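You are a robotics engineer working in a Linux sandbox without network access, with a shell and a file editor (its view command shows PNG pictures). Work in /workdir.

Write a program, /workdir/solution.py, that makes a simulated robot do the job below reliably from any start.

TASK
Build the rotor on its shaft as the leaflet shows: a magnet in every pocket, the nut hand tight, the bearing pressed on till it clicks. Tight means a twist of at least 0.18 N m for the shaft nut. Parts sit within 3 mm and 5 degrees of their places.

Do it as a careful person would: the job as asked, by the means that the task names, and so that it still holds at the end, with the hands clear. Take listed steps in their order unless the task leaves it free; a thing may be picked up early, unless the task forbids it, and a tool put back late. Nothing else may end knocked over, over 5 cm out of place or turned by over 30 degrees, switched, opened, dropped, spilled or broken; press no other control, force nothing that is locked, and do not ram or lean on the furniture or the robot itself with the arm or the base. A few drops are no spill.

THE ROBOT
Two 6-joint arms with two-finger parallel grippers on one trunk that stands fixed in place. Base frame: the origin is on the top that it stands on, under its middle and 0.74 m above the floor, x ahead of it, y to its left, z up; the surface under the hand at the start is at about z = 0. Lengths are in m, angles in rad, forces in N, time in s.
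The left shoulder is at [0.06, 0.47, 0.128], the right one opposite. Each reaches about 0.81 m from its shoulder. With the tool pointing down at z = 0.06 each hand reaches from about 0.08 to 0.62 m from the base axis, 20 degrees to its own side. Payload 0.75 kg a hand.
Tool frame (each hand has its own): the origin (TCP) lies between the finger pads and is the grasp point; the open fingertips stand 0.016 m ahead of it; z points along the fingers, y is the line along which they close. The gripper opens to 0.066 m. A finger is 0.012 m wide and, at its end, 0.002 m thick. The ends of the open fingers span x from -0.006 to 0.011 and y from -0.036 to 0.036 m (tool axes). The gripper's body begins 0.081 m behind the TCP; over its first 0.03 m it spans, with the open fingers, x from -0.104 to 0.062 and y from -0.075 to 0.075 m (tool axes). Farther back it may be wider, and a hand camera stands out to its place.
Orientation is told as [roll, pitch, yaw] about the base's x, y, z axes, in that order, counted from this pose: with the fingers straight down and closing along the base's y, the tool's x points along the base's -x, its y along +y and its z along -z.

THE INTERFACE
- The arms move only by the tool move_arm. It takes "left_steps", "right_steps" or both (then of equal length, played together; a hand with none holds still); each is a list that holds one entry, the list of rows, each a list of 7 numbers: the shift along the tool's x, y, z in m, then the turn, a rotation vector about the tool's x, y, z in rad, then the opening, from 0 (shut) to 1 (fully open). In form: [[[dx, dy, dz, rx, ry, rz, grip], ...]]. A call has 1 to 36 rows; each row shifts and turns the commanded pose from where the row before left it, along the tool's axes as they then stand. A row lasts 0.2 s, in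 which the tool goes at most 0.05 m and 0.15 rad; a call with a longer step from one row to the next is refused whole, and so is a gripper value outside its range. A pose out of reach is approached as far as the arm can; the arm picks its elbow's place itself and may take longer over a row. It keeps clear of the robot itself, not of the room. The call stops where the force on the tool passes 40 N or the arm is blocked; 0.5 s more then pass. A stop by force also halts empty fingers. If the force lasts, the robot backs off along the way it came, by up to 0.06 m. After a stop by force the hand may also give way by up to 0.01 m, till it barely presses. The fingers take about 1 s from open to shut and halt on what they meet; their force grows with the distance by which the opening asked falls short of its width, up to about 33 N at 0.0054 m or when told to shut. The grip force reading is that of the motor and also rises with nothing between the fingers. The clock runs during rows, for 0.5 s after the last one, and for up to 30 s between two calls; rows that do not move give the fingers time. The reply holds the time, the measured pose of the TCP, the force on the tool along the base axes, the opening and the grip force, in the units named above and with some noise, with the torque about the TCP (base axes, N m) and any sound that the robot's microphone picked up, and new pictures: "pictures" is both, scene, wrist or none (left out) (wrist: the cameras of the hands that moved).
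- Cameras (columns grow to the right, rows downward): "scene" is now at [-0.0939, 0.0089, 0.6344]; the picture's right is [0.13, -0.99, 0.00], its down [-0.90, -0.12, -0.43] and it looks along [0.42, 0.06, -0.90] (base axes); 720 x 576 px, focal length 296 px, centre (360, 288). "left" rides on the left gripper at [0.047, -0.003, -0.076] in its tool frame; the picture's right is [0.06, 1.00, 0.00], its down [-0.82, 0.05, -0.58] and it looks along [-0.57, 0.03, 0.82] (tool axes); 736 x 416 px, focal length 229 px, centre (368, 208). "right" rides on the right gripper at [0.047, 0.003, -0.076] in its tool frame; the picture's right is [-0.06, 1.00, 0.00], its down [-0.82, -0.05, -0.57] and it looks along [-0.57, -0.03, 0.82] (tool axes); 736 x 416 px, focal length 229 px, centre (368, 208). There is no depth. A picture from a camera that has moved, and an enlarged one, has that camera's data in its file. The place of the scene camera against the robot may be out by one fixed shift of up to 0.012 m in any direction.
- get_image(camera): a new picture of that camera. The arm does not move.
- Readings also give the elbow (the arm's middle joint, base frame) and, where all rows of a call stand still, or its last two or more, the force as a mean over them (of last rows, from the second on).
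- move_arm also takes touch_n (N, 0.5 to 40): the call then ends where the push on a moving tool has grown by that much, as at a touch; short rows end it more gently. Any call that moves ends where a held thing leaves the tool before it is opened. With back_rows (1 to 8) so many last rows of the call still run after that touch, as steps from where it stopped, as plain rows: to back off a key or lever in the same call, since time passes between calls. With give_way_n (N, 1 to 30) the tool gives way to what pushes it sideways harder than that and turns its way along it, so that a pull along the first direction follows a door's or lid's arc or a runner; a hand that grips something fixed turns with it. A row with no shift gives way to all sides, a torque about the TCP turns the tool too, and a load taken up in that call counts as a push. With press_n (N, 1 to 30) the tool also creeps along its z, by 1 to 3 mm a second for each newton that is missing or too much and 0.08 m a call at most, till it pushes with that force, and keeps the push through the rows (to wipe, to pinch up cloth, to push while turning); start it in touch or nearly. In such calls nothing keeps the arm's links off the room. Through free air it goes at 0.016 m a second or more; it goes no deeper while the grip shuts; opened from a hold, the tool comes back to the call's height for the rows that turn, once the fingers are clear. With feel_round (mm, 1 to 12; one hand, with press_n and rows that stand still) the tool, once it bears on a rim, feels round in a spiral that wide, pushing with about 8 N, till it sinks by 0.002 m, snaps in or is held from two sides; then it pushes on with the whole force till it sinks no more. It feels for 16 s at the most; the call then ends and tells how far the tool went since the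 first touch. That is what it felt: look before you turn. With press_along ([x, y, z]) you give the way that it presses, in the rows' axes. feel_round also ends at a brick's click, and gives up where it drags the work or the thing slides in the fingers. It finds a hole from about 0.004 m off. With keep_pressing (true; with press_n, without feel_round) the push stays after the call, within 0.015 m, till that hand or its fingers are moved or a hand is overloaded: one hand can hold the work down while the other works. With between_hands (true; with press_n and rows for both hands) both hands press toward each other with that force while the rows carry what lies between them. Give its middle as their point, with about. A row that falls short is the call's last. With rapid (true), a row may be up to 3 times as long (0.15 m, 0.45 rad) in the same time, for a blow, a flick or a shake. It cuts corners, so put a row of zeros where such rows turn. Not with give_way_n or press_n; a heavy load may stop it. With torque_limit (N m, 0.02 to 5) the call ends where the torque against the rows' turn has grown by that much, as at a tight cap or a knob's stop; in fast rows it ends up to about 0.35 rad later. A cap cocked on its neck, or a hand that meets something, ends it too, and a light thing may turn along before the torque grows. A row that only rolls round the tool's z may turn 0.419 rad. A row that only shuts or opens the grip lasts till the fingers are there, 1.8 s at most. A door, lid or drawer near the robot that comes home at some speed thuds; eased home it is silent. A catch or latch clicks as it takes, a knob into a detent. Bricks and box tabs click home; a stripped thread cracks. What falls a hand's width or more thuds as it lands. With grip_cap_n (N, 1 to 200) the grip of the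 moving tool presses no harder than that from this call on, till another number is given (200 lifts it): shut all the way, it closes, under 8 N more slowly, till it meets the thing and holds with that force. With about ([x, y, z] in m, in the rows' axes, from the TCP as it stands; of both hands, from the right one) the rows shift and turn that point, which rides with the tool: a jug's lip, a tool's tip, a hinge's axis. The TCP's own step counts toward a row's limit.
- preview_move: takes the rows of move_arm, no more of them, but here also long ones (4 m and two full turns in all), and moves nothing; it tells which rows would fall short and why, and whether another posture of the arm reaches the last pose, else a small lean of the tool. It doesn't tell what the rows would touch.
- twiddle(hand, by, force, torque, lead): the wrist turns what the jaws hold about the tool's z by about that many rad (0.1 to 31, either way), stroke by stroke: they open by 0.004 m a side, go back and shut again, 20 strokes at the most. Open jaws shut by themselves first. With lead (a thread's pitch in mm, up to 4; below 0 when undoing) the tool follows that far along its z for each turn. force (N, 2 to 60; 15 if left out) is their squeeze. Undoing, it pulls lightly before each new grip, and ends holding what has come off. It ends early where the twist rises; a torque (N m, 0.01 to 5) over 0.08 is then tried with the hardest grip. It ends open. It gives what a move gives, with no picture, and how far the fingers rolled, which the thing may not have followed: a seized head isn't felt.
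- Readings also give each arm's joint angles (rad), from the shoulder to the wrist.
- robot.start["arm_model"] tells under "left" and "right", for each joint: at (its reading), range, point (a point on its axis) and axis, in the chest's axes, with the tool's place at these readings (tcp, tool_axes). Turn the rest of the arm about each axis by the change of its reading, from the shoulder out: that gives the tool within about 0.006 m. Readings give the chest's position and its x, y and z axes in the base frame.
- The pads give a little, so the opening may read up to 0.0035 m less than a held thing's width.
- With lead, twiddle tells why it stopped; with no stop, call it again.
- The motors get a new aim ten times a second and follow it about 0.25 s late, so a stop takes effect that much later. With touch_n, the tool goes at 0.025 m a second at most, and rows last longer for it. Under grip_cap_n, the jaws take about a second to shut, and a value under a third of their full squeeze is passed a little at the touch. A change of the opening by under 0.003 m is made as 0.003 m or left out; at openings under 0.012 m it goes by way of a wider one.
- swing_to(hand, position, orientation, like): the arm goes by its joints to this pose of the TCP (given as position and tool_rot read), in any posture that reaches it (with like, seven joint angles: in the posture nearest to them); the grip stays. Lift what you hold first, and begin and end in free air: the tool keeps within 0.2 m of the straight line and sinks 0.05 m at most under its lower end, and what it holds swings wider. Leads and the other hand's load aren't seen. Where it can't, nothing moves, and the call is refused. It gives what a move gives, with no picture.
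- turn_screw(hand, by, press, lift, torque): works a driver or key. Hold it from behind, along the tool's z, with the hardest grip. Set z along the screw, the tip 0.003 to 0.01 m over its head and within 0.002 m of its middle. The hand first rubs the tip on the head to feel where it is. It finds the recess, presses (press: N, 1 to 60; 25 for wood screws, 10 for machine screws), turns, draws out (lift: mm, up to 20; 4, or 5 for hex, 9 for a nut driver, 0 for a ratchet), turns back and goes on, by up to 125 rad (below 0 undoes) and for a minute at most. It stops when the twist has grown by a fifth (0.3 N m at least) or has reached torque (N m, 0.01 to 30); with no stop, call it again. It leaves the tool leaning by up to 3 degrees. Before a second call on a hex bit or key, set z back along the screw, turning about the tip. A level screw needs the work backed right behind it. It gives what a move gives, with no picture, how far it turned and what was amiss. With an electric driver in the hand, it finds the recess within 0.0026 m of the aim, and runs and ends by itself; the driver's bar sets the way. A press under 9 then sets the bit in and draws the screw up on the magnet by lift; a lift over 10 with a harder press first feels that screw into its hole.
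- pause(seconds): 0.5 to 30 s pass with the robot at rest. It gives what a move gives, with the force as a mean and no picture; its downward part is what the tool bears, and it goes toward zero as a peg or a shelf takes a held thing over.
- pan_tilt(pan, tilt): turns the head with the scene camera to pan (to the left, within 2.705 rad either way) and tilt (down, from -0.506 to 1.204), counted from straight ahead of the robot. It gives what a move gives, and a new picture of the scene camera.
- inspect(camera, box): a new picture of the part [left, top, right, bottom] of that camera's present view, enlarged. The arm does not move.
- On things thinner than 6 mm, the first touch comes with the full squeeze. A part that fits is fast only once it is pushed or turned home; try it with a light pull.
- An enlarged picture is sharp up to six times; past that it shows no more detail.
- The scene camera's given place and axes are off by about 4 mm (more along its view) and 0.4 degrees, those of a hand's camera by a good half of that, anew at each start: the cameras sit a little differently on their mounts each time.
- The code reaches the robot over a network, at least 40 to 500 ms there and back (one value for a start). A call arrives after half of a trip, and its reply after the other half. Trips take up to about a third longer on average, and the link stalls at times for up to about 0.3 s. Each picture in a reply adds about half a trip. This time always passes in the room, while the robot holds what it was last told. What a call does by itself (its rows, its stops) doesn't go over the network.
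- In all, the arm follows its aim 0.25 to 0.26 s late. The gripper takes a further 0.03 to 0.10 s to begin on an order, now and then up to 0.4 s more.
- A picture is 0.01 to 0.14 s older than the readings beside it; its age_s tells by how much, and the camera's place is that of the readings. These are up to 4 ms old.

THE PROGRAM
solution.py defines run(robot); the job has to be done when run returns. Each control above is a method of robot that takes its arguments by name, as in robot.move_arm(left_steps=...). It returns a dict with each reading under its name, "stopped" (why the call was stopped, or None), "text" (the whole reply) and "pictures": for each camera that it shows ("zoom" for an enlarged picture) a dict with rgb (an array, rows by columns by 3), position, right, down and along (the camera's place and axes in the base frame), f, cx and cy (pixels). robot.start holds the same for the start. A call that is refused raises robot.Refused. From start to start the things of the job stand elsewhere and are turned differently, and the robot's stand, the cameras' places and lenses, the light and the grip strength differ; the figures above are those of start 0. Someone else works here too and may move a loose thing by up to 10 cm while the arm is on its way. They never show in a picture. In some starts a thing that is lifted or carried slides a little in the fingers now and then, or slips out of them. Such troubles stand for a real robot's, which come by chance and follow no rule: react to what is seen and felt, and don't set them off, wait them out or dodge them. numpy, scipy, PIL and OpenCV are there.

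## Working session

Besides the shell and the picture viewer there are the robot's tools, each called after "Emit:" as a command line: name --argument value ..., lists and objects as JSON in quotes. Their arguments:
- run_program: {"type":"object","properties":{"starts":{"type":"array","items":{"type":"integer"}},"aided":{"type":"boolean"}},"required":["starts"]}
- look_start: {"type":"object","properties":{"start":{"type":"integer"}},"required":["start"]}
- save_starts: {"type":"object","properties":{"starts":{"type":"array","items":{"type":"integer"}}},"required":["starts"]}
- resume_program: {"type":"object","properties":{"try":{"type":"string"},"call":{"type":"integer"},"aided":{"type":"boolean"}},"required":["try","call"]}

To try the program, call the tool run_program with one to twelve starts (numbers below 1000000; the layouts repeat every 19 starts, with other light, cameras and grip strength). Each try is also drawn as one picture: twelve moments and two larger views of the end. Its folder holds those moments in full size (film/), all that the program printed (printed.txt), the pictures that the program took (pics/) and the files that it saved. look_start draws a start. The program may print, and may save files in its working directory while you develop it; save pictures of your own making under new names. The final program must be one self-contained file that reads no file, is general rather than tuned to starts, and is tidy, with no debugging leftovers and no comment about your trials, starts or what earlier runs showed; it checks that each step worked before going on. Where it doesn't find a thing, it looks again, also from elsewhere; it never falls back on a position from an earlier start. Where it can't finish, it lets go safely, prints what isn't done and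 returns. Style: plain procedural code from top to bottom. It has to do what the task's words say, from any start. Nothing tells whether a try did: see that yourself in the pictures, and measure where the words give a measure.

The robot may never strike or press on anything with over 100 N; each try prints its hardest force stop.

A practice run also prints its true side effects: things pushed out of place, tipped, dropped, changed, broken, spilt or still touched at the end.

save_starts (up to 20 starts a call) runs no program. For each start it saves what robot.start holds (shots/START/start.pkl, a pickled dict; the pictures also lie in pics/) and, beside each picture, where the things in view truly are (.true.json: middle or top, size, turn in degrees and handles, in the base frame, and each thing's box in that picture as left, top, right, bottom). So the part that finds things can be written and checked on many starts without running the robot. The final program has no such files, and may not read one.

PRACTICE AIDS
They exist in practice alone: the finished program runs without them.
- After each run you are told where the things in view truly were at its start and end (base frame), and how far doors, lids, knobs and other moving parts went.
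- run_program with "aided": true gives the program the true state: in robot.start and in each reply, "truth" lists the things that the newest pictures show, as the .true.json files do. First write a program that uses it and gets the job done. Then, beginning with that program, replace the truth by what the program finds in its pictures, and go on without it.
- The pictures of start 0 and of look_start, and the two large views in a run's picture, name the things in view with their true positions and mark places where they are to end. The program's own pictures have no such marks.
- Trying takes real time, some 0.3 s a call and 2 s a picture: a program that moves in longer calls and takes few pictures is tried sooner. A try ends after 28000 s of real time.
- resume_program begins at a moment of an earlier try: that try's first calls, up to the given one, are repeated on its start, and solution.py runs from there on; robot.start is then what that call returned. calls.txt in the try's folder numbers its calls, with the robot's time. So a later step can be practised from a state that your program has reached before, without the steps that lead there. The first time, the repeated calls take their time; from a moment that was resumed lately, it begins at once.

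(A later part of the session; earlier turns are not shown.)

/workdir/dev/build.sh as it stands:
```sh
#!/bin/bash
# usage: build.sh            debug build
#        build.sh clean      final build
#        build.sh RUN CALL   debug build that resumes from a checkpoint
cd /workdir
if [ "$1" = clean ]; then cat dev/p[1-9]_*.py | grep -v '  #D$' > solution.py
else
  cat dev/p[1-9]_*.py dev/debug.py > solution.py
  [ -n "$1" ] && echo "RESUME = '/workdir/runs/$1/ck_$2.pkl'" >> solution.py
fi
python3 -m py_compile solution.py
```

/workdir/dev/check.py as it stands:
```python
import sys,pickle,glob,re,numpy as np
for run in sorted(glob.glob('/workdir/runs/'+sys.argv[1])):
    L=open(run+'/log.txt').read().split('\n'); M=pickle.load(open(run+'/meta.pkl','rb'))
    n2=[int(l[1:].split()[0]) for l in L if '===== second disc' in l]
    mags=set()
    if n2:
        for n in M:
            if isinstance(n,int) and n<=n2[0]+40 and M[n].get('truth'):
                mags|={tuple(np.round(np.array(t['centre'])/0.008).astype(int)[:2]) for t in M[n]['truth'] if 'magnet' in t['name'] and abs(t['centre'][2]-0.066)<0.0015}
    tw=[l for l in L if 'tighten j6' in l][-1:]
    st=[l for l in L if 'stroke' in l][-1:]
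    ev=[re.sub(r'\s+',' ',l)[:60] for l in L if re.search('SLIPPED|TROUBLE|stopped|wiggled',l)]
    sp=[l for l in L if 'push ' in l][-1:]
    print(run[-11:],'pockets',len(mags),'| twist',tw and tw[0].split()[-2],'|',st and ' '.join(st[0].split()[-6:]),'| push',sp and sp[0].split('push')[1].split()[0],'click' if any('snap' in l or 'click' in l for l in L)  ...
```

Emit:
run_program --starts '[134,135,136,137,138,139,140,141,142,143,144,145]' --aided true

```text
start 134: the program ran to its end; ended at 923 s after 569 calls; force stops 0; side effects: none; picture: runs/069_start134/film.png
truly, at the start (base frame, m): lamination stack middle [0.375, -0.094, 0.016], turned 15.0 degrees; brass end disc middle [0.215, 0.142, 0.017], turned -120.0 degrees; brass end disc middle [0.215, 0.238, 0.017], turned -40.0 degrees; magnet blank middle [0.222, -0.14, 0.02], turned -90.0 degrees; magnet blank middle [0.222, -0.19, 0.02], turned -90.0 degrees; magnet blank middle [0.222, -0.24, 0.02], turned -90.0 degrees; magnet blank middle [0.278, -0.14, 0.02], turned -90.0 degrees; magnet blank middle [0.278, -0.19, 0.02], turned -90.0 degrees; magnet blank middle [0.278, -0.24, 0.02], turned -90.0 degrees; shaft nut middle [0.375, 0.137, 0.005], turned -79.0 degrees; rotor bearing middle [0.061, -0.094, 0.005], turned 24.0 degrees; rotor leaflet middle [0.525, -0.009, 0.133], turned -89.0 degrees
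truly, at the end (base frame, m): lamination stack middle [0.25, 0.0, 0.066], turned -91.0 degrees; brass end disc middle [0.25, 0.0, 0.047], turned -90.0 degrees; brass end disc middle [0.25, 0.0, 0.085], turned -91.0 degrees; shaft nut middle [0.25, 0.0, 0.092], turned -15.0 degrees; rotor bearing middle [0.25, 0.0, 0.104], turned -35.0 degrees; clipboard middle [0.515, 0.46, 0.009], turned -95.0 degrees
The nut is tightened with 0.34 N m.
The bearing is home, with a click.

start 135: the program ran to its end; ended at 1054 s after 634 calls; force stops 0; side effects: none; picture: runs/069_start135/film.png
truly, at the start (base frame, m): lamination stack middle [0.249, 0.264, 0.016], turned 140.0 degrees; brass end disc middle [0.114, 0.24, 0.017], turned -127.0 degrees; brass end disc middle [0.115, 0.338, 0.017], turned -40.0 degrees; magnet blank middle [0.122, -0.04, 0.02], turned -90.0 degrees; magnet blank middle [0.122, -0.09, 0.02], turned -90.0 degrees; magnet blank middle [0.122, -0.14, 0.02], turned -90.0 degrees; magnet blank middle [0.178, -0.04, 0.02], turned -90.0 degrees; magnet blank middle [0.178, -0.09, 0.02], turned -90.0 degrees; magnet blank middle [0.178, -0.14, 0.02], turned -90.0 degrees; shaft nut middle [0.107, -0.213, 0.005], turned -80.0 degrees; rotor bearing middle [0.255, 0.038, 0.005], turned -30.0 degrees; rotor leaflet middle [0.43, 0.022, 0.133], turned -92.0 degrees
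truly, at the end (base frame, m): lamination stack middle [0.15, 0.1, 0.066], turned -89.0 degrees; brass end disc middle [0.15, 0.1, 0.047], turned -90.0 degrees; brass end disc middle [0.15, 0.1, 0.085], turned -89.0 degrees; rotor bearing middle [0.15, 0.1, 0.104], turned -79.0 degrees; clipboard middle [0.415, 0.56, 0.009], turned -95.0 degrees
The nut is tightened with 0.35 N m.
The bearing is home, with a click.

start 136: the program ran to its end; ended at 924 s after 552 calls; force stops 0; side effects: none; picture: runs/069_start136/film.png
truly, at the start (base frame, m): lamination stack middle [0.286, 0.175, 0.016], turned -36.0 degrees; brass end disc middle [0.165, 0.142, 0.017], turned -120.0 degrees; brass end disc middle [0.167, 0.238, 0.017], turned -44.0 degrees; magnet blank middle [0.172, -0.14, 0.02], turned -90.0 degrees; magnet blank middle [0.172, -0.19, 0.02], turned -90.0 degrees; magnet blank middle [0.172, -0.24, 0.02], turned -90.0 degrees; magnet blank middle [0.228, -0.14, 0.02], turned -90.0 degrees; magnet blank middle [0.228, -0.19, 0.02], turned -90.0 degrees; magnet blank middle [0.228, -0.24, 0.02], turned -90.0 degrees; shaft nut middle [0.36, -0.293, 0.005], turned -162.0 degrees; rotor bearing middle [0.319, 0.057, 0.005], turned -38.0 degrees; rotor leaflet middle [0.513, -0.037, 0.133], turned -87.0 degrees
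truly, at the end (base frame, m): lamination stack middle [0.2, 0.0, 0.066], turned -88.0 degrees; brass end disc middle [0.2, 0.0, 0.085], turned -92.0 degrees; brass end disc middle [0.2, 0.0, 0.047], turned -89.0 degrees; rotor bearing middle [0.2, 0.0, 0.104], turned 162.0 degrees; clipboard middle [0.465, 0.46, 0.009], turned -95.0 degrees
The nut is tightened with 0.33 N m.
The bearing is home, with a click.

start 137: the program ran to its end; ended at 1086 s after 601 calls; force stops 0; side effects: none; picture: runs/069_start137/film.png
truly, at the start (base frame, m): lamination stack middle [0.266, 0.173, 0.016], turned -23.0 degrees; brass end disc middle [0.115, 0.092, 0.017], turned -120.0 degrees; brass end disc middle [0.114, 0.186, 0.017], turned -31.0 degrees; magnet blank middle [0.122, -0.19, 0.02], turned -90.0 degrees; magnet blank middle [0.122, -0.24, 0.02], turned -90.0 degrees; magnet blank middle [0.122, -0.29, 0.02], turned -90.0 degrees; magnet blank middle [0.178, -0.19, 0.02], turned -90.0 degrees; magnet blank middle [0.178, -0.24, 0.02], turned -90.0 degrees; magnet blank middle [0.178, -0.29, 0.02], turned -90.0 degrees; shaft nut middle [0.005, -0.171, 0.005], turned 32.0 degrees; rotor bearing middle [0.21, -0.387, 0.005], turned -22.0 degrees; rotor leaflet middle [0.406, -0.131, 0.133], turned -82.0 degrees; clipboard middle [0.415, 0.41, 0.009], turned -95.0 degrees
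truly, at the end (base frame, m): lamination stack middle [0.15, -0.05, 0.066], turned -91.0 degrees; brass end disc middle [0.15, -0.05, 0.085], turned -93.0 degrees; rotor bearing middle [0.15, -0.05, 0.104], turned -78.0 degrees; clipboard middle [0.415, 0.41, 0.009], turned -95.0 degrees; rotor leaflet middle [0.406, -0.131, 0.133], turned -82.0 degrees
The nut is tightened with 0.34 N m.
The bearing is home, with a click.

start 138: the program ran to its end; ended at 1443 s after 877 calls; force stops 0; side effects: none; picture: runs/069_start138/film.png
truly, at the start (base frame, m): lamination stack middle [0.314, 0.156, 0.016], turned -104.0 degrees; brass end disc middle [0.215, 0.142, 0.017], turned -120.0 degrees; brass end disc middle [0.215, 0.238, 0.017], turned -40.0 degrees; magnet blank middle [0.222, -0.14, 0.02], turned -90.0 degrees; magnet blank middle [0.222, -0.19, 0.02], turned -90.0 degrees; magnet blank middle [0.222, -0.24, 0.02], turned -90.0 degrees; magnet blank middle [0.278, -0.14, 0.02], turned -90.0 degrees; magnet blank middle [0.278, -0.19, 0.02], turned -90.0 degrees; magnet blank middle [0.278, -0.24, 0.02], turned -90.0 degrees; shaft nut middle [0.377, -0.166, 0.005], turned -46.0 degrees; rotor bearing middle [0.111, -0.039, 0.005], turned -93.0 degrees; rotor leaflet middle [0.539, -0.092, 0.133], turned -91.0 degrees
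truly, at the end (base frame, m): lamination stack middle [0.25, 0.0, 0.066], turned -88.0 degrees; brass end disc middle [0.25, 0.0, 0.047], turned -88.0 degrees; brass end disc middle [0.25, 0.0, 0.085], turned -88.0 degrees; rotor bearing middle [0.25, 0.0, 0.104], turned 87.0 degrees; clipboard middle [0.515, 0.46, 0.009], turned -95.0 degrees
The nut is tightened with 0.33 N m.
The bearing is home, with a click.

start 139: the program ran to its end; ended at 1040 s after 609 calls; force stops 0; side effects: none; picture: runs/069_start139/film.png
truly, at the start (base frame, m): lamination stack middle [0.322, 0.294, 0.016], turned 86.0 degrees; brass end disc middle [0.215, 0.192, 0.017], turned -120.0 degrees; brass end disc middle [0.215, 0.288, 0.017], turned -40.0 degrees; magnet blank middle [0.222, -0.09, 0.02], turned -90.0 degrees; magnet blank middle [0.222, -0.14, 0.02], turned -90.0 degrees; magnet blank middle [0.222, -0.19, 0.02], turned -90.0 degrees; magnet blank middle [0.278, -0.09, 0.02], turned -90.0 degrees; magnet blank middle [0.278, -0.14, 0.02], turned -90.0 degrees; magnet blank middle [0.278, -0.19, 0.02], turned -90.0 degrees; shaft nut middle [0.169, 0.038, 0.005], turned -69.0 degrees; rotor bearing middle [0.092, -0.017, 0.005], turned 52.0 degrees; rotor leaflet middle [0.513, -0.041, 0.133], turned -101.0 degrees
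truly, at the end (base frame, m): lamination stack middle [0.25, 0.05, 0.066], turned -91.0 degrees; brass end disc middle [0.25, 0.05, 0.085], turned -90.0 degrees; brass end disc middle [0.25, 0.05, 0.047], turned -91.0 degrees; shaft nut middle [0.25, 0.05, 0.092], turned 44.0 degrees; rotor bearing middle [0.25, 0.05, 0.104], turned -118.0 degrees; clipboard middle [0.515, 0.51, 0.009], turned -95.0 degrees
The nut is tightened with 0.37 N m.
The bearing is home, with a click.

start 140: the program ran to its end; ended at 943 s after 577 calls; force stops 0; side effects: none; picture: runs/069_start140/film.png
truly, at the start (base frame, m): lamination stack middle [0.298, 0.123, 0.016], turned 42.0 degrees; brass end disc middle [0.164, 0.194, 0.017], turned -117.0 degrees; brass end disc middle [0.167, 0.287, 0.017], turned -42.0 degrees; magnet blank middle [0.172, -0.09, 0.02], turned -90.0 degrees; magnet blank middle [0.172, -0.14, 0.02], turned -90.0 degrees; magnet blank middle [0.172, -0.19, 0.02], turned -90.0 degrees; magnet blank middle [0.228, -0.09, 0.02], turned -90.0 degrees; magnet blank middle [0.228, -0.14, 0.02], turned -90.0 degrees; magnet blank middle [0.228, -0.19, 0.02], turned -90.0 degrees; shaft nut middle [0.302, -0.104, 0.005], turned -170.0 degrees; rotor bearing middle [0.089, -0.001, 0.005], turned 179.0 degrees; rotor leaflet middle [0.486, 0.044, 0.133], turned -91.0 degrees
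truly, at the end (base frame, m): lamination stack middle [0.2, 0.05, 0.066], turned -91.0 degrees; brass end disc middle [0.2, 0.05, 0.085], turned -91.0 degrees; brass end disc middle [0.2, 0.05, 0.047], turned -90.0 degrees; rotor bearing middle [0.2, 0.05, 0.104], turned -92.0 degrees; clipboard middle [0.465, 0.51, 0.009], turned -95.0 degrees
The nut is tightened with 0.34 N m.
The bearing is home, with a click.

start 141: the program ran to its end; ended at 1033 s after 572 calls; force stops 0; side effects: none; picture: runs/069_start141/film.png
truly, at the start (base frame, m): lamination stack middle [0.316, 0.062, 0.016], turned 76.0 degrees; brass end disc middle [0.165, 0.092, 0.017], turned -120.0 degrees; brass end disc middle [0.165, 0.188, 0.017], turned -40.0 degrees; magnet blank middle [0.172, -0.19, 0.02], turned -90.0 degrees; magnet blank middle [0.172, -0.24, 0.02], turned -90.0 degrees; magnet blank middle [0.172, -0.29, 0.02], turned -90.0 degrees; magnet blank middle [0.228, -0.19, 0.02], turned -90.0 degrees; magnet blank middle [0.228, -0.24, 0.02], turned -90.0 degrees; magnet blank middle [0.228, -0.29, 0.02], turned -90.0 degrees; shaft nut middle [0.282, -0.114, 0.005], turned -85.0 degrees; rotor bearing middle [0.28, -0.017, 0.005], turned 103.0 degrees; rotor leaflet middle [0.477, -0.124, 0.133], turned -88.0 degrees; clipboard middle [0.465, 0.41, 0.009], turned -95.0 degrees
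truly, at the end (base frame, m): lamination stack middle [0.2, -0.05, 0.066], turned -90.0 degrees; brass end disc middle [0.2, -0.05, 0.085], turned -91.0 degrees; brass end disc middle [0.2, -0.05, 0.047], turned -89.0 degrees; rotor bearing middle [0.2, -0.05, 0.104], turned 123.0 degrees; clipboard middle [0.465, 0.41, 0.009], turned -95.0 degrees; rotor leaflet middle [0.477, -0.124, 0.133], turned -88.0 degrees
The nut is tightened with 0.35 N m.
The bearing is home, with a click.

start 142: the program ran to its end; ended at 872 s after 548 calls; force stops 0; side effects: none; picture: runs/069_start142/film.png
truly, at the start (base frame, m): lamination stack middle [0.207, 0.169, 0.016], turned 51.0 degrees; brass end disc middle [0.115, 0.092, 0.017], turned -120.0 degrees; brass end disc middle [0.115, 0.188, 0.017], turned -40.0 degrees; magnet blank middle [0.122, -0.19, 0.02], turned -90.0 degrees; magnet blank middle [0.122, -0.24, 0.02], turned -90.0 degrees; magnet blank middle [0.122, -0.29, 0.02], turned -90.0 degrees; magnet blank middle [0.178, -0.19, 0.02], turned -90.0 degrees; magnet blank middle [0.178, -0.24, 0.02], turned -90.0 degrees; magnet blank middle [0.178, -0.29, 0.02], turned -90.0 degrees; shaft nut middle [0.259, -0.305, 0.005], turned -159.0 degrees; rotor bearing middle [0.217, 0.019, 0.005], turned 178.0 degrees; rotor leaflet middle [0.412, -0.137, 0.133], turned -83.0 degrees; clipboard middle [0.415, 0.41, 0.009], turned -95.0 degrees
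truly, at the end (base frame, m): lamination stack middle [0.15, -0.05, 0.066], turned -90.0 degrees; brass end disc middle [0.15, -0.05, 0.085], turned -93.0 degrees; rotor bearing middle [0.15, -0.05, 0.104], turned 178.0 degrees; clipboard middle [0.415, 0.41, 0.009], turned -95.0 degrees; rotor leaflet middle [0.412, -0.137, 0.133], turned -83.0 degrees
The nut is tightened with 0.36 N m.
The bearing is home, with a click.

start 143: the program ran to its end; ended at 999 s after 557 calls; force stops 0; side effects: none; picture: runs/069_start143/film.png
truly, at the start (base frame, m): lamination stack middle [0.217, 0.071, 0.016], turned -43.0 degrees; brass end disc middle [0.115, 0.092, 0.017], turned -120.0 degrees; brass end disc middle [0.115, 0.188, 0.017], turned -40.0 degrees; magnet blank middle [0.122, -0.19, 0.02], turned -90.0 degrees; magnet blank middle [0.122, -0.24, 0.02], turned -90.0 degrees; magnet blank middle [0.122, -0.29, 0.02], turned -90.0 degrees; magnet blank middle [0.178, -0.19, 0.02], turned -90.0 degrees; magnet blank middle [0.178, -0.24, 0.02], turned -90.0 degrees; magnet blank middle [0.178, -0.29, 0.02], turned -90.0 degrees; shaft nut middle [0.232, -0.106, 0.005], turned 83.0 degrees; rotor bearing middle [0.063, -0.128, 0.005], turned 157.0 degrees; clipboard middle [0.415, 0.41, 0.009], turned -95.0 degrees
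truly, at the end (base frame, m): lamination stack middle [0.15, -0.05, 0.066], turned -91.0 degrees; brass end disc middle [0.15, -0.05, 0.085], turned -91.0 degrees; brass end disc middle [0.15, -0.05, 0.047], turned -92.0 degrees; rotor bearing middle [0.15, -0.05, 0.104], turned -13.0 degrees; clipboard middle [0.415, 0.41, 0.009], turned -95.0 degrees
The nut is tightened with 0.34 N m.
The bearing is home, with a click.

start 144: the program ran to its end; ended at 848 s after 538 calls; force stops 0; side effects: none; picture: runs/069_start144/film.png
truly, at the start (base frame, m): lamination stack middle [0.322, 0.173, 0.016], turned 25.0 degrees; brass end disc middle [0.213, 0.141, 0.017], turned -123.0 degrees; brass end disc middle [0.215, 0.238, 0.017], turned -40.0 degrees; magnet blank middle [0.222, -0.14, 0.02], turned -90.0 degrees; magnet blank middle [0.222, -0.19, 0.02], turned -90.0 degrees; magnet blank middle [0.222, -0.24, 0.02], turned -90.0 degrees; magnet blank middle [0.278, -0.14, 0.02], turned -90.0 degrees; magnet blank middle [0.278, -0.19, 0.02], turned -90.0 degrees; magnet blank middle [0.278, -0.24, 0.02], turned -90.0 degrees; shaft nut middle [0.412, -0.149, 0.005], turned 109.0 degrees; rotor bearing middle [0.058, -0.182, 0.005], turned 168.0 degrees; rotor leaflet middle [0.558, 0.004, 0.133], turned -89.0 degrees
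truly, at the end (base frame, m): lamination stack middle [0.25, 0.0, 0.066], turned -91.0 degrees; brass end disc middle [0.25, 0.0, 0.047], turned -91.0 degrees; brass end disc middle [0.25, 0.0, 0.085], turned -91.0 degrees; shaft nut middle [0.25, 0.0, 0.092], turned -31.0 degrees; rotor bearing middle [0.25, 0.0, 0.104], turned 88.0 degrees; clipboard middle [0.515, 0.46, 0.009], turned -95.0 degrees
The nut is tightened with 0.35 N m.
The bearing is home, with a click.

start 145: the program ran to its end; ended at 1175 s after 620 calls; force stops 0; side effects: none; picture: runs/069_start145/film.png
truly, at the start (base frame, m): lamination stack middle [0.173, 0.155, 0.016], turned -168.0 degrees; brass end disc middle [0.065, 0.142, 0.017], turned -120.0 degrees; brass end disc middle [0.065, 0.24, 0.017], turned -39.0 degrees; magnet blank middle [0.072, -0.14, 0.02], turned -90.0 degrees; magnet blank middle [0.072, -0.19, 0.02], turned -90.0 degrees; magnet blank middle [0.072, -0.24, 0.02], turned -90.0 degrees; magnet blank middle [0.128, -0.14, 0.02], turned -90.0 degrees; magnet blank middle [0.128, -0.19, 0.02], turned -90.0 degrees; magnet blank middle [0.128, -0.24, 0.02], turned -90.0 degrees; shaft nut middle [0.002, 0.114, 0.005], turned 83.0 degrees; rotor bearing middle [0.241, -0.244, 0.005], turned -166.0 degrees; clipboard middle [0.365, 0.46, 0.009], turned -95.0 degrees; rotor leaflet middle [0.381, 0.015, 0.133], turned -86.0 degrees
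truly, at the end (base frame, m): lamination stack middle [0.1, 0.0, 0.066], turned -91.0 degrees; brass end disc middle [0.1, 0.0, 0.085], turned -91.0 degrees; brass end disc middle [0.1, 0.0, 0.047], turned -90.0 degrees; shaft nut middle [0.1, 0.0, 0.092], turned 42.0 degrees; rotor bearing middle [0.1, 0.0, 0.104], turned 94.0 degrees; clipboard middle [0.365, 0.46, 0.009], turned -95.0 degrees
The nut is tightened with 0.36 N m.
The bearing is home, with a click.
```

```bash
cd /workdir; python3 dev/check.py '069_*' | cut -c1-200; for r in runs/069_*; do echo $r slips=$(grep -c SLIPPED $r/log.txt) looks=$(grep -c look_for $r/log.txt) heads=$(grep -c 'scene stand' $r/log.txt) $(grep ' cast ' $r/log.txt | awk '{printf "%.2f ", $NF}'); done
```

```text
69_start134 pockets 7 | twist 0.34 | stroke 7 z 86.2 left 0.2 | push 14 click | slips 0 wig 8 looks 0 []
69_start135 pockets 6 | twist 0.35 | stroke 7 z 86.8 left 0.2 | push 14 click | slips 0 wig 2 looks 0 []
69_start136 pockets 8 | twist 0.33 | stroke 7 z 87.3 left 0.2 | push 14 click | slips 0 wig 7 looks 0 []
69_start137 pockets 6 | twist 0.34 | stroke 7 z 87.2 left 0.2 | push 14 click | slips 1 wig 7 looks 3 []
69_start138 pockets 7 | twist 0.33 | stroke 7 z 88.0 left 0.2 | push 14 click | slips 3 wig 12 looks 11 []
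69_start139 pockets 6 | twist 0.37 | stroke 7 z 87.0 left 0.2 | push 14 click | slips 0 wig 4 looks 0 []
69_start140 pockets 6 | twist 0.34 | stroke 7 z 86.8 left 0.1 | push 14 click | slips 0 wig 6 looks 0 []
69_start141 pockets 6 | twist 0.35 | stroke 7 z 86.4 left 0.2 | push 14 click | slips 0 wig 5 looks 0 []
69_start142 pockets 6 | twist 0.36 | stroke 7 z 88.1 left 0.2 | push 14 click | slips 0 wig 1 looks 0 []
69_start143 pockets 7 | twist 0.34 | stroke 7 z 87.7 left 0.2 | push 14 click | slips 0 wig 3 looks 0 []
69_start144 pockets 7 | twist 0.35 | stroke 7 z 87.6 left 0.2 | push 14 click | slips 0 wig 6 looks 0 []
69_start145 pockets 6 | twist 0.36 | stroke 11 z 87.3 left 0.2 | push 14 click | slips 0 wig 6 looks 1 []
runs/069_start134 slips=0 looks=0 heads=1 0.90 0.90
runs/069_start135 slips=0 looks=0 heads=1 0.87 0.87
runs/069_start136 slips=0 looks=0 heads=1 0.89 0.90
runs/069_start137 slips=1 looks=3 heads=1 0.83 0.84
runs/069_start138 slips=3 looks=11 heads=1 0.86 0.87
runs/069_start139 slips=0 looks=0 heads=1 0.86 0.86
runs/069_start140 slips=0 looks=0 heads=1 0.83 0.84
runs/069_start141 slips=0 looks=0 heads=1 0.86 0.85
runs/069_start142 slips=0 looks=0 heads=1 0.87 0.88
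runs/069_start143 slips=0 looks=0 heads=1 0.91 0.86
runs/069_start144 slips=0 looks=0 heads=1 0.87 0.91
runs/069_start145 slips=0 looks=1 heads=1 0.87 0.83
```

```bash
cd /workdir; dev/build.sh clean; cmp solution.py dev/old/v15/solution.py && echo same; grep -nE '[^.]log\(|state\(|DBG|truth|open\(|pickle|#D|RESUME|HOOK' solution.py; awk 'length>120' solution.py | wc -l; md5sum solution.py
```

```text
same
0
8d2ca1f3346e09507621c607b25c7876  solution.py
```

Emit:
run_program --starts '[1060,1061,1062,1063,1064,1065,1066,1067,1068,1069,1070,1071]' --aided false

```text
start 1060: the program ran to its end; ended at 980 s after 577 calls; force stops 0; side effects: none; picture: runs/070_start1060/film.png
truly, at the start (base frame, m): lamination stack middle [0.357, 0.018, 0.016], turned 147.0 degrees; brass end disc middle [0.215, 0.142, 0.017], turned -120.0 degrees; brass end disc middle [0.215, 0.238, 0.017], turned -40.0 degrees; magnet blank middle [0.222, -0.14, 0.02], turned -90.0 degrees; magnet blank middle [0.222, -0.19, 0.02], turned -90.0 degrees; magnet blank middle [0.222, -0.24, 0.02], turned -90.0 degrees; magnet blank middle [0.278, -0.14, 0.02], turned -90.0 degrees; magnet blank middle [0.278, -0.19, 0.02], turned -90.0 degrees; magnet blank middle [0.278, -0.24, 0.02], turned -90.0 degrees; shaft nut middle [0.368, -0.286, 0.005], turned 49.0 degrees; rotor bearing middle [0.119, -0.108, 0.005], turned 40.0 degrees; clipboard middle [0.515, 0.46, 0.009], turned -95.0 degrees
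truly, at the end (base frame, m): lamination stack middle [0.25, 0.0, 0.066], turned -91.0 degrees; brass end disc middle [0.25, 0.0, 0.047], turned -91.0 degrees; brass end disc middle [0.25, 0.0, 0.085], turned -92.0 degrees; rotor bearing middle [0.25, 0.0, 0.104], turned -130.0 degrees; clipboard middle [0.515, 0.46, 0.009], turned -95.0 degrees
The nut is tightened with 0.33 N m.
The bearing is home, with a click.

start 1061: the program ran to its end; ended at 933 s after 547 calls; force stops 0; side effects: none; picture: runs/070_start1061/film.png
truly, at the start (base frame, m): lamination stack middle [0.018, 0.264, 0.016], turned 97.0 degrees; brass end disc middle [0.114, 0.144, 0.017], turned -116.0 degrees; brass end disc middle [0.115, 0.238, 0.017], turned -40.0 degrees; magnet blank middle [0.122, -0.14, 0.02], turned -90.0 degrees; magnet blank middle [0.122, -0.19, 0.02], turned -90.0 degrees; magnet blank middle [0.122, -0.24, 0.02], turned -90.0 degrees; magnet blank middle [0.178, -0.14, 0.02], turned -90.0 degrees; magnet blank middle [0.178, -0.19, 0.02], turned -90.0 degrees; magnet blank middle [0.178, -0.24, 0.02], turned -90.0 degrees; shaft nut middle [0.206, 0.067, 0.005], turned 176.0 degrees; rotor bearing middle [0.247, -0.266, 0.005], turned 11.0 degrees; rotor leaflet middle [0.458, 0.041, 0.133], turned -103.0 degrees
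truly, at the end (base frame, m): lamination stack middle [0.15, 0.0, 0.066], turned -91.0 degrees; brass end disc middle [0.15, 0.0, 0.047], turned -91.0 degrees; brass end disc middle [0.15, 0.0, 0.085], turned -91.0 degrees; rotor bearing middle [0.15, 0.0, 0.104], turned -60.0 degrees; clipboard middle [0.415, 0.46, 0.009], turned -95.0 degrees
The nut is tightened with 0.36 N m.
The bearing is home, with a click.

start 1062: the program ran to its end; ended at 1037 s after 615 calls; force stops 0; side effects: none; picture: runs/070_start1062/film.png
truly, at the start (base frame, m): lamination stack middle [0.283, 0.265, 0.016], turned 147.0 degrees; brass end disc middle [0.165, 0.142, 0.017], turned -120.0 degrees; brass end disc middle [0.165, 0.238, 0.017], turned -40.0 degrees; magnet blank middle [0.172, -0.14, 0.02], turned -90.0 degrees; magnet blank middle [0.172, -0.19, 0.02], turned -90.0 degrees; magnet blank middle [0.172, -0.24, 0.02], turned -90.0 degrees; magnet blank middle [0.228, -0.14, 0.02], turned -90.0 degrees; magnet blank middle [0.228, -0.19, 0.02], turned -90.0 degrees; magnet blank middle [0.228, -0.24, 0.02], turned -90.0 degrees; shaft nut middle [0.272, 0.032, 0.005], turned 125.0 degrees; rotor bearing middle [0.019, -0.109, 0.005], turned -141.0 degrees; rotor leaflet middle [0.449, -0.125, 0.133], turned -97.0 degrees
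truly, at the end (base frame, m): lamination stack middle [0.2, 0.0, 0.066], turned -91.0 degrees; brass end disc middle [0.2, 0.0, 0.047], turned -90.0 degrees; brass end disc middle [0.2, 0.0, 0.085], turned -92.0 degrees; shaft nut middle [0.2, 0.0, 0.092], turned 163.0 degrees; rotor bearing middle [0.2, 0.0, 0.104], turned 149.0 degrees; clipboard middle [0.465, 0.46, 0.009], turned -95.0 degrees; rotor leaflet middle [0.449, -0.125, 0.133], turned -97.0 degrees
The nut is tightened with 0.38 N m.
The bearing is home, with a click.

start 1063: the program ran to its end; ended at 1508 s after 729 calls; force stops 0; side effects: none; picture: runs/070_start1063/film.png
truly, at the start (base frame, m): lamination stack middle [0.262, 0.049, 0.016], turned 82.0 degrees; brass end disc middle [0.117, 0.142, 0.017], turned -106.0 degrees; brass end disc middle [0.115, 0.238, 0.017], turned -40.0 degrees; magnet blank middle [0.122, -0.14, 0.02], turned -90.0 degrees; magnet blank middle [0.122, -0.19, 0.02], turned -90.0 degrees; magnet blank middle [0.122, -0.24, 0.02], turned -90.0 degrees; magnet blank middle [0.178, -0.14, 0.02], turned -90.0 degrees; magnet blank middle [0.178, -0.19, 0.02], turned -90.0 degrees; magnet blank middle [0.178, -0.24, 0.02], turned -90.0 degrees; shaft nut middle [-0.024, -0.243, 0.005], turned -52.0 degrees; rotor bearing middle [0.277, -0.251, 0.005], turned 83.0 degrees; clipboard middle [0.415, 0.46, 0.009], turned -95.0 degrees; rotor leaflet middle [0.472, 0.019, 0.133], turned -100.0 degrees
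truly, at the end (base frame, m): lamination stack middle [0.15, 0.0, 0.066], turned -90.0 degrees; brass end disc middle [0.15, 0.0, 0.085], turned -92.0 degrees; rotor bearing middle [0.15, 0.0, 0.104], turned 88.0 degrees; clipboard middle [0.415, 0.46, 0.009], turned -95.0 degrees
The nut is tightened with 0.38 N m.
The bearing is home, with a click.

start 1064: the program ran to its end; ended at 880 s after 551 calls; force stops 0; side effects: none; picture: runs/070_start1064/film.png
truly, at the start (base frame, m): lamination stack middle [0.351, 0.041, 0.016], turned 68.0 degrees; brass end disc middle [0.215, 0.142, 0.017], turned -120.0 degrees; brass end disc middle [0.215, 0.238, 0.017], turned -40.0 degrees; magnet blank middle [0.222, -0.14, 0.02], turned -90.0 degrees; magnet blank middle [0.222, -0.19, 0.02], turned -90.0 degrees; magnet blank middle [0.222, -0.24, 0.02], turned -90.0 degrees; magnet blank middle [0.278, -0.14, 0.02], turned -90.0 degrees; magnet blank middle [0.278, -0.19, 0.02], turned -90.0 degrees; magnet blank middle [0.278, -0.24, 0.02], turned -90.0 degrees; shaft nut middle [0.348, -0.096, 0.005], turned 174.0 degrees; rotor bearing middle [0.109, -0.245, 0.005], turned -10.0 degrees; rotor leaflet middle [0.521, 0.073, 0.133], turned -95.0 degrees
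truly, at the end (base frame, m): lamination stack middle [0.25, 0.0, 0.066], turned -91.0 degrees; brass end disc middle [0.25, 0.0, 0.047], turned -90.0 degrees; brass end disc middle [0.25, 0.0, 0.085], turned -88.0 degrees; shaft nut middle [0.25, 0.0, 0.092], turned -76.0 degrees; rotor bearing middle [0.25, 0.0, 0.104], turned -79.0 degrees; clipboard middle [0.515, 0.46, 0.009], turned -95.0 degrees
The nut is tightened with 0.34 N m.
The bearing is home, with a click.

start 1065: the program ran to its end; ended at 1114 s after 597 calls; force stops 0; side effects: none; picture: runs/070_start1065/film.png
truly, at the start (base frame, m): lamination stack middle [0.375, -0.094, 0.016], turned 15.0 degrees; brass end disc middle [0.215, 0.142, 0.017], turned -120.0 degrees; brass end disc middle [0.215, 0.238, 0.017], turned -40.0 degrees; magnet blank middle [0.222, -0.14, 0.02], turned -90.0 degrees; magnet blank middle [0.222, -0.19, 0.02], turned -90.0 degrees; magnet blank middle [0.222, -0.24, 0.02], turned -90.0 degrees; magnet blank middle [0.278, -0.14, 0.02], turned -90.0 degrees; magnet blank middle [0.278, -0.19, 0.02], turned -90.0 degrees; magnet blank middle [0.278, -0.24, 0.02], turned -90.0 degrees; shaft nut middle [0.375, 0.137, 0.005], turned -79.0 degrees; rotor bearing middle [0.061, -0.094, 0.005], turned 24.0 degrees; rotor leaflet middle [0.525, -0.009, 0.133], turned -88.0 degrees
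truly, at the end (base frame, m): lamination stack middle [0.25, 0.0, 0.066], turned -93.0 degrees; brass end disc middle [0.25, 0.0, 0.085], turned -88.0 degrees; brass end disc middle [0.25, 0.0, 0.047], turned -92.0 degrees; shaft nut middle [0.25, 0.0, 0.092], turned 29.0 degrees; rotor bearing middle [0.25, 0.0, 0.104], turned -46.0 degrees; clipboard middle [0.515, 0.46, 0.009], turned -95.0 degrees
The nut is tightened with 0.35 N m.
The bearing is home, with a click.

start 1066: the program ran to its end; ended at 1040 s after 655 calls; force stops 0; side effects: none; picture: runs/070_start1066/film.png
truly, at the start (base frame, m): lamination stack middle [0.249, 0.264, 0.016], turned 140.0 degrees; brass end disc middle [0.114, 0.24, 0.017], turned -127.0 degrees; brass end disc middle [0.115, 0.338, 0.017], turned -40.0 degrees; magnet blank middle [0.122, -0.04, 0.02], turned -90.0 degrees; magnet blank middle [0.122, -0.09, 0.02], turned -90.0 degrees; magnet blank middle [0.122, -0.14, 0.02], turned -90.0 degrees; magnet blank middle [0.178, -0.04, 0.02], turned -90.0 degrees; magnet blank middle [0.178, -0.09, 0.02], turned -90.0 degrees; magnet blank middle [0.178, -0.14, 0.02], turned -90.0 degrees; shaft nut middle [0.107, -0.213, 0.005], turned -80.0 degrees; rotor bearing middle [0.255, 0.038, 0.005], turned -30.0 degrees; rotor leaflet middle [0.43, 0.022, 0.133], turned -92.0 degrees; clipboard middle [0.415, 0.56, 0.009], turned -95.0 degrees
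truly, at the end (base frame, m): lamination stack middle [0.15, 0.1, 0.066], turned -89.0 degrees; brass end disc middle [0.15, 0.1, 0.047], turned -90.0 degrees; brass end disc middle [0.15, 0.1, 0.085], turned -88.0 degrees; shaft nut middle [0.15, 0.1, 0.092], turned 28.0 degrees; rotor bearing middle [0.15, 0.1, 0.104], turned -80.0 degrees; clipboard middle [0.415, 0.56, 0.009], turned -95.0 degrees
The nut is tightened with 0.38 N m.
The bearing is home, with a click.

start 1067: the program ran to its end; ended at 964 s after 524 calls; force stops 0; side effects: none; picture: runs/070_start1067/film.png
truly, at the start (base frame, m): lamination stack middle [0.286, 0.175, 0.016], turned -36.0 degrees; brass end disc middle [0.165, 0.142, 0.017], turned -120.0 degrees; brass end disc middle [0.167, 0.238, 0.017], turned -44.0 degrees; magnet blank middle [0.172, -0.14, 0.02], turned -90.0 degrees; magnet blank middle [0.172, -0.19, 0.02], turned -90.0 degrees; magnet blank middle [0.172, -0.24, 0.02], turned -90.0 degrees; magnet blank middle [0.228, -0.14, 0.02], turned -90.0 degrees; magnet blank middle [0.228, -0.19, 0.02], turned -90.0 degrees; magnet blank middle [0.228, -0.24, 0.02], turned -90.0 degrees; shaft nut middle [0.36, -0.293, 0.005], turned -162.0 degrees; rotor bearing middle [0.319, 0.057, 0.005], turned -38.0 degrees; rotor leaflet middle [0.513, -0.037, 0.133], turned -87.0 degrees
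truly, at the end (base frame, m): lamination stack middle [0.2, 0.0, 0.066], turned -90.0 degrees; brass end disc middle [0.2, 0.0, 0.085], turned -90.0 degrees; brass end disc middle [0.2, 0.0, 0.047], turned -89.0 degrees; rotor bearing middle [0.2, 0.0, 0.104], turned 162.0 degrees; clipboard middle [0.465, 0.46, 0.009], turned -95.0 degrees
The nut is tightened with 0.34 N m.
The bearing is home, with a click.

start 1068: the program ran to its end; ended at 1104 s after 672 calls; force stops 0; side effects: none; picture: runs/070_start1068/film.png
truly, at the start (base frame, m): lamination stack middle [0.266, 0.173, 0.016], turned -23.0 degrees; brass end disc middle [0.115, 0.092, 0.017], turned -120.0 degrees; brass end disc middle [0.114, 0.186, 0.017], turned -31.0 degrees; magnet blank middle [0.122, -0.19, 0.02], turned -90.0 degrees; magnet blank middle [0.122, -0.24, 0.02], turned -90.0 degrees; magnet blank middle [0.122, -0.29, 0.02], turned -90.0 degrees; magnet blank middle [0.178, -0.19, 0.02], turned -90.0 degrees; magnet blank middle [0.178, -0.24, 0.02], turned -90.0 degrees; magnet blank middle [0.178, -0.29, 0.02], turned -90.0 degrees; shaft nut middle [0.005, -0.171, 0.005], turned 32.0 degrees; rotor bearing middle [0.21, -0.387, 0.005], turned -22.0 degrees; clipboard middle [0.415, 0.41, 0.009], turned -95.0 degrees; rotor leaflet middle [0.406, -0.131, 0.133], turned -82.0 degrees
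truly, at the end (base frame, m): lamination stack middle [0.15, -0.05, 0.066], turned -90.0 degrees; brass end disc middle [0.15, -0.05, 0.085], turned -92.0 degrees; brass end disc middle [0.15, -0.05, 0.047], turned -90.0 degrees; rotor bearing middle [0.15, -0.05, 0.104], turned 158.0 degrees; clipboard middle [0.415, 0.41, 0.009], turned -95.0 degrees; rotor leaflet middle [0.406, -0.131, 0.133], turned -82.0 degrees
The nut is tightened with 0.36 N m.
The bearing is home, with a click.

start 1069: the program ran to its end; ended at 924 s after 564 calls; force stops 0; side effects: none; picture: runs/070_start1069/film.png
truly, at the start (base frame, m): lamination stack middle [0.314, 0.156, 0.016], turned -104.0 degrees; brass end disc middle [0.215, 0.142, 0.017], turned -120.0 degrees; brass end disc middle [0.215, 0.238, 0.017], turned -40.0 degrees; magnet blank middle [0.222, -0.14, 0.02], turned -90.0 degrees; magnet blank middle [0.222, -0.19, 0.02], turned -90.0 degrees; magnet blank middle [0.222, -0.24, 0.02], turned -90.0 degrees; magnet blank middle [0.278, -0.14, 0.02], turned -90.0 degrees; magnet blank middle [0.278, -0.19, 0.02], turned -90.0 degrees; magnet blank middle [0.278, -0.24, 0.02], turned -90.0 degrees; shaft nut middle [0.377, -0.166, 0.005], turned -46.0 degrees; rotor bearing middle [0.111, -0.039, 0.005], turned -93.0 degrees; rotor leaflet middle [0.539, -0.092, 0.133], turned -91.0 degrees
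truly, at the end (base frame, m): lamination stack middle [0.25, 0.0, 0.066], turned -91.0 degrees; brass end disc middle [0.25, 0.0, 0.047], turned -90.0 degrees; brass end disc middle [0.25, 0.0, 0.085], turned -91.0 degrees; rotor bearing middle [0.25, 0.0, 0.104], turned 67.0 degrees; clipboard middle [0.515, 0.46, 0.009], turned -95.0 degrees; rotor leaflet middle [0.539, -0.092, 0.133], turned -91.0 degrees
The nut is tightened with 0.33 N m.
The bearing is home, with a click.

start 1070: the program ran to its end; ended at 1110 s after 653 calls; force stops 0; side effects: none; picture: runs/070_start1070/film.png
truly, at the start (base frame, m): lamination stack middle [0.322, 0.294, 0.016], turned 86.0 degrees; brass end disc middle [0.215, 0.192, 0.017], turned -120.0 degrees; brass end disc middle [0.215, 0.288, 0.017], turned -40.0 degrees; magnet blank middle [0.222, -0.09, 0.02], turned -90.0 degrees; magnet blank middle [0.222, -0.14, 0.02], turned -90.0 degrees; magnet blank middle [0.222, -0.19, 0.02], turned -90.0 degrees; magnet blank middle [0.278, -0.09, 0.02], turned -90.0 degrees; magnet blank middle [0.278, -0.14, 0.02], turned -90.0 degrees; magnet blank middle [0.278, -0.19, 0.02], turned -90.0 degrees; shaft nut middle [0.169, 0.038, 0.005], turned -69.0 degrees; rotor bearing middle [0.092, -0.017, 0.005], turned 52.0 degrees; rotor leaflet middle [0.513, -0.041, 0.133], turned -101.0 degrees
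truly, at the end (base frame, m): lamination stack middle [0.25, 0.05, 0.066], turned -91.0 degrees; brass end disc middle [0.25, 0.05, 0.085], turned -87.0 degrees; brass end disc middle [0.25, 0.05, 0.047], turned -92.0 degrees; shaft nut middle [0.25, 0.05, 0.092], turned 107.0 degrees; rotor bearing middle [0.25, 0.05, 0.104], turned 12.0 degrees; clipboard middle [0.515, 0.51, 0.009], turned -95.0 degrees
The nut is tightened with 0.33 N m.
The bearing is home, with a click.

start 1071: the program ran to its end; ended at 910 s after 566 calls; force stops 0; side effects: none; picture: runs/070_start1071/film.png
truly, at the start (base frame, m): lamination stack middle [0.298, 0.123, 0.016], turned 42.0 degrees; brass end disc middle [0.164, 0.194, 0.017], turned -117.0 degrees; brass end disc middle [0.167, 0.287, 0.017], turned -42.0 degrees; magnet blank middle [0.172, -0.09, 0.02], turned -90.0 degrees; magnet blank middle [0.172, -0.14, 0.02], turned -90.0 degrees; magnet blank middle [0.172, -0.19, 0.02], turned -90.0 degrees; magnet blank middle [0.228, -0.09, 0.02], turned -90.0 degrees; magnet blank middle [0.228, -0.14, 0.02], turned -90.0 degrees; magnet blank middle [0.228, -0.19, 0.02], turned -90.0 degrees; shaft nut middle [0.302, -0.104, 0.005], turned -170.0 degrees; rotor bearing middle [0.089, -0.001, 0.005], turned 179.0 degrees; rotor leaflet middle [0.486, 0.044, 0.133], turned -91.0 degrees
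truly, at the end (base frame, m): lamination stack middle [0.2, 0.05, 0.066], turned -90.0 degrees; brass end disc middle [0.2, 0.05, 0.047], turned -90.0 degrees; brass end disc middle [0.2, 0.05, 0.085], turned -91.0 degrees; shaft nut middle [0.2, 0.05, 0.092], turned 104.0 degrees; rotor bearing middle [0.2, 0.05, 0.104], turned 78.0 degrees; clipboard middle [0.465, 0.51, 0.009], turned -95.0 degrees
The nut is tightened with 0.33 N m.
The bearing is home, with a click.
```

Emit:
run_program --starts '[1072,1073,1074,1075,1076,1077,1078]' --aided false

```text
start 1072: the program ran to its end; ended at 952 s after 585 calls; force stops 0; side effects: none; picture: runs/071_start1072/film.png
truly, at the start (base frame, m): lamination stack middle [0.316, 0.062, 0.016], turned 76.0 degrees; brass end disc middle [0.165, 0.092, 0.017], turned -120.0 degrees; brass end disc middle [0.165, 0.188, 0.017], turned -40.0 degrees; magnet blank middle [0.172, -0.19, 0.02], turned -90.0 degrees; magnet blank middle [0.172, -0.24, 0.02], turned -90.0 degrees; magnet blank middle [0.172, -0.29, 0.02], turned -90.0 degrees; magnet blank middle [0.228, -0.19, 0.02], turned -90.0 degrees; magnet blank middle [0.228, -0.24, 0.02], turned -90.0 degrees; magnet blank middle [0.228, -0.29, 0.02], turned -90.0 degrees; shaft nut middle [0.282, -0.114, 0.005], turned -85.0 degrees; rotor bearing middle [0.28, -0.017, 0.005], turned 103.0 degrees; clipboard middle [0.465, 0.41, 0.009], turned -95.0 degrees; rotor leaflet middle [0.477, -0.124, 0.133], turned -88.0 degrees
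truly, at the end (base frame, m): lamination stack middle [0.2, -0.05, 0.066], turned -91.0 degrees; brass end disc middle [0.2, -0.05, 0.085], turned -91.0 degrees; magnet blank middle [0.189, 0.016, 0.009], turned 0.0 degrees; shaft nut middle [0.2, -0.05, 0.092], turned 45.0 degrees; rotor bearing middle [0.2, -0.05, 0.104], turned -177.0 degrees; clipboard middle [0.465, 0.41, 0.009], turned -95.0 degrees; rotor leaflet middle [0.477, -0.124, 0.133], turned -88.0 degrees
The nut is tightened with 0.34 N m.
The bearing is home, with a click.

start 1073: the program ran to its end; ended at 976 s after 582 calls; force stops 0; side effects: none; picture: runs/071_start1073/film.png
truly, at the start (base frame, m): lamination stack middle [0.207, 0.169, 0.016], turned 51.0 degrees; brass end disc middle [0.115, 0.092, 0.017], turned -120.0 degrees; brass end disc middle [0.115, 0.188, 0.017], turned -40.0 degrees; magnet blank middle [0.122, -0.19, 0.02], turned -90.0 degrees; magnet blank middle [0.122, -0.24, 0.02], turned -90.0 degrees; magnet blank middle [0.122, -0.29, 0.02], turned -90.0 degrees; magnet blank middle [0.178, -0.19, 0.02], turned -90.0 degrees; magnet blank middle [0.178, -0.24, 0.02], turned -90.0 degrees; magnet blank middle [0.178, -0.29, 0.02], turned -90.0 degrees; shaft nut middle [0.259, -0.305, 0.005], turned -159.0 degrees; rotor bearing middle [0.217, 0.019, 0.005], turned 178.0 degrees; rotor leaflet middle [0.412, -0.137, 0.133], turned -83.0 degrees
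truly, at the end (base frame, m): lamination stack middle [0.15, -0.05, 0.066], turned -92.0 degrees; brass end disc middle [0.15, -0.05, 0.085], turned -90.0 degrees; rotor bearing middle [0.15, -0.05, 0.104], turned 148.0 degrees; clipboard middle [0.415, 0.41, 0.009], turned -95.0 degrees; rotor leaflet middle [0.412, -0.137, 0.133], turned -83.0 degrees
The nut is tightened with 0.35 N m.
The bearing is home, with a click.

start 1074: the program ran to its end; ended at 1042 s after 572 calls; force stops 0; side effects: none; picture: runs/071_start1074/film.png
truly, at the start (base frame, m): lamination stack middle [0.217, 0.071, 0.016], turned -43.0 degrees; brass end disc middle [0.115, 0.092, 0.017], turned -120.0 degrees; brass end disc middle [0.115, 0.188, 0.017], turned -40.0 degrees; magnet blank middle [0.122, -0.19, 0.02], turned -90.0 degrees; magnet blank middle [0.122, -0.24, 0.02], turned -90.0 degrees; magnet blank middle [0.122, -0.29, 0.02], turned -90.0 degrees; magnet blank middle [0.178, -0.19, 0.02], turned -90.0 degrees; magnet blank middle [0.178, -0.24, 0.02], turned -90.0 degrees; magnet blank middle [0.178, -0.29, 0.02], turned -90.0 degrees; shaft nut middle [0.232, -0.106, 0.005], turned 83.0 degrees; rotor bearing middle [0.063, -0.128, 0.005], turned 157.0 degrees; clipboard middle [0.415, 0.41, 0.009], turned -95.0 degrees
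truly, at the end (base frame, m): lamination stack middle [0.15, -0.05, 0.066], turned -89.0 degrees; brass end disc middle [0.15, -0.05, 0.085], turned -91.0 degrees; rotor bearing middle [0.15, -0.05, 0.104], turned 17.0 degrees; clipboard middle [0.415, 0.41, 0.009], turned -95.0 degrees
The nut is tightened with 0.33 N m.
The bearing is home, with a click.

start 1075: the program ran to its end; ended at 919 s after 582 calls; force stops 0; side effects: none; picture: runs/071_start1075/film.png
truly, at the start (base frame, m): lamination stack middle [0.322, 0.173, 0.016], turned 25.0 degrees; brass end disc middle [0.213, 0.141, 0.017], turned -123.0 degrees; brass end disc middle [0.215, 0.238, 0.017], turned -40.0 degrees; magnet blank middle [0.222, -0.14, 0.02], turned -90.0 degrees; magnet blank middle [0.222, -0.19, 0.02], turned -90.0 degrees; magnet blank middle [0.222, -0.24, 0.02], turned -90.0 degrees; magnet blank middle [0.278, -0.14, 0.02], turned -90.0 degrees; magnet blank middle [0.278, -0.19, 0.02], turned -90.0 degrees; magnet blank middle [0.278, -0.24, 0.02], turned -90.0 degrees; shaft nut middle [0.412, -0.149, 0.005], turned 109.0 degrees; rotor bearing middle [0.058, -0.182, 0.005], turned 168.0 degrees; rotor leaflet middle [0.558, 0.004, 0.133], turned -89.0 degrees
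truly, at the end (base frame, m): lamination stack middle [0.25, 0.0, 0.066], turned -90.0 degrees; brass end disc middle [0.25, 0.0, 0.085], turned -90.0 degrees; brass end disc middle [0.25, 0.0, 0.047], turned -91.0 degrees; shaft nut middle [0.25, 0.0, 0.092], turned -135.0 degrees; rotor bearing middle [0.25, 0.0, 0.104], turned 60.0 degrees; clipboard middle [0.515, 0.46, 0.009], turned -95.0 degrees
The nut is tightened with 0.35 N m.
The bearing is home, with a click.

start 1076: the program ran to its end; ended at 941 s after 601 calls; force stops 0; side effects: none; picture: runs/071_start1076/film.png
truly, at the start (base frame, m): lamination stack middle [0.173, 0.155, 0.016], turned -168.0 degrees; brass end disc middle [0.065, 0.142, 0.017], turned -120.0 degrees; brass end disc middle [0.065, 0.24, 0.017], turned -39.0 degrees; magnet blank middle [0.072, -0.14, 0.02], turned -90.0 degrees; magnet blank middle [0.072, -0.19, 0.02], turned -90.0 degrees; magnet blank middle [0.072, -0.24, 0.02], turned -90.0 degrees; magnet blank middle [0.128, -0.14, 0.02], turned -90.0 degrees; magnet blank middle [0.128, -0.19, 0.02], turned -90.0 degrees; magnet blank middle [0.128, -0.24, 0.02], turned -90.0 degrees; shaft nut middle [0.002, 0.114, 0.005], turned 83.0 degrees; rotor bearing middle [0.241, -0.244, 0.005], turned -166.0 degrees; clipboard middle [0.365, 0.46, 0.009], turned -95.0 degrees
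truly, at the end (base frame, m): lamination stack middle [0.1, 0.0, 0.066], turned -91.0 degrees; brass end disc middle [0.1, 0.0, 0.085], turned -91.0 degrees; rotor bearing middle [0.1, 0.0, 0.104], turned 98.0 degrees; clipboard middle [0.365, 0.46, 0.009], turned -95.0 degrees
The nut is tightened with 0.36 N m.
The bearing is home, with a click.

start 1077: the program ran to its end; ended at 1064 s after 575 calls; force stops 0; side effects: none; picture: runs/071_start1077/film.png
truly, at the start (base frame, m): lamination stack middle [0.207, 0.055, 0.016], turned 51.0 degrees; brass end disc middle [0.065, 0.092, 0.017], turned -120.0 degrees; brass end disc middle [0.065, 0.188, 0.017], turned -40.0 degrees; magnet blank middle [0.072, -0.19, 0.02], turned -90.0 degrees; magnet blank middle [0.072, -0.24, 0.02], turned -90.0 degrees; magnet blank middle [0.072, -0.29, 0.02], turned -90.0 degrees; magnet blank middle [0.128, -0.19, 0.02], turned -90.0 degrees; magnet blank middle [0.128, -0.24, 0.02], turned -90.0 degrees; magnet blank middle [0.128, -0.29, 0.02], turned -90.0 degrees; shaft nut middle [0.211, -0.283, 0.005], turned -143.0 degrees; rotor bearing middle [0.228, -0.351, 0.005], turned -149.0 degrees; clipboard middle [0.365, 0.41, 0.009], turned -95.0 degrees
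truly, at the end (base frame, m): lamination stack middle [0.1, -0.05, 0.066], turned -92.0 degrees; brass end disc middle [0.1, -0.05, 0.085], turned -90.0 degrees; brass end disc middle [0.1, -0.05, 0.047], turned -94.0 degrees; rotor bearing middle [0.1, -0.05, 0.104], turned 101.0 degrees; clipboard middle [0.365, 0.41, 0.009], turned -95.0 degrees
The nut is tightened with 0.37 N m.
The bearing is home, with a click.

start 1078: the program ran to its end; ended at 909 s after 578 calls; force stops 0; side effects: none; picture: runs/071_start1078/film.png
truly, at the start (base frame, m): lamination stack middle [0.274, 0.128, 0.016], turned -19.0 degrees; brass end disc middle [0.165, 0.092, 0.017], turned -120.0 degrees; brass end disc middle [0.165, 0.188, 0.017], turned -40.0 degrees; magnet blank middle [0.172, -0.19, 0.02], turned -90.0 degrees; magnet blank middle [0.172, -0.24, 0.02], turned -90.0 degrees; magnet blank middle [0.172, -0.29, 0.02], turned -90.0 degrees; magnet blank middle [0.228, -0.19, 0.02], turned -90.0 degrees; magnet blank middle [0.228, -0.24, 0.02], turned -90.0 degrees; magnet blank middle [0.228, -0.29, 0.02], turned -90.0 degrees; shaft nut middle [0.14, 0.022, 0.005], turned -144.0 degrees; rotor bearing middle [0.335, -0.379, 0.005], turned -127.0 degrees; clipboard middle [0.465, 0.41, 0.009], turned -95.0 degrees; rotor leaflet middle [0.452, -0.073, 0.133], turned -95.0 degrees
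truly, at the end (base frame, m): lamination stack middle [0.2, -0.05, 0.066], turned -91.0 degrees; brass end disc middle [0.2, -0.05, 0.085], turned -88.0 degrees; brass end disc middle [0.2, -0.05, 0.047], turned -92.0 degrees; rotor bearing middle [0.2, -0.05, 0.104], turned 83.0 degrees; clipboard middle [0.465, 0.41, 0.009], turned -95.0 degrees; rotor leaflet middle [0.452, -0.073, 0.133], turned -95.0 degrees
The nut is tightened with 0.37 N m.
The bearing is home, with a click.
```

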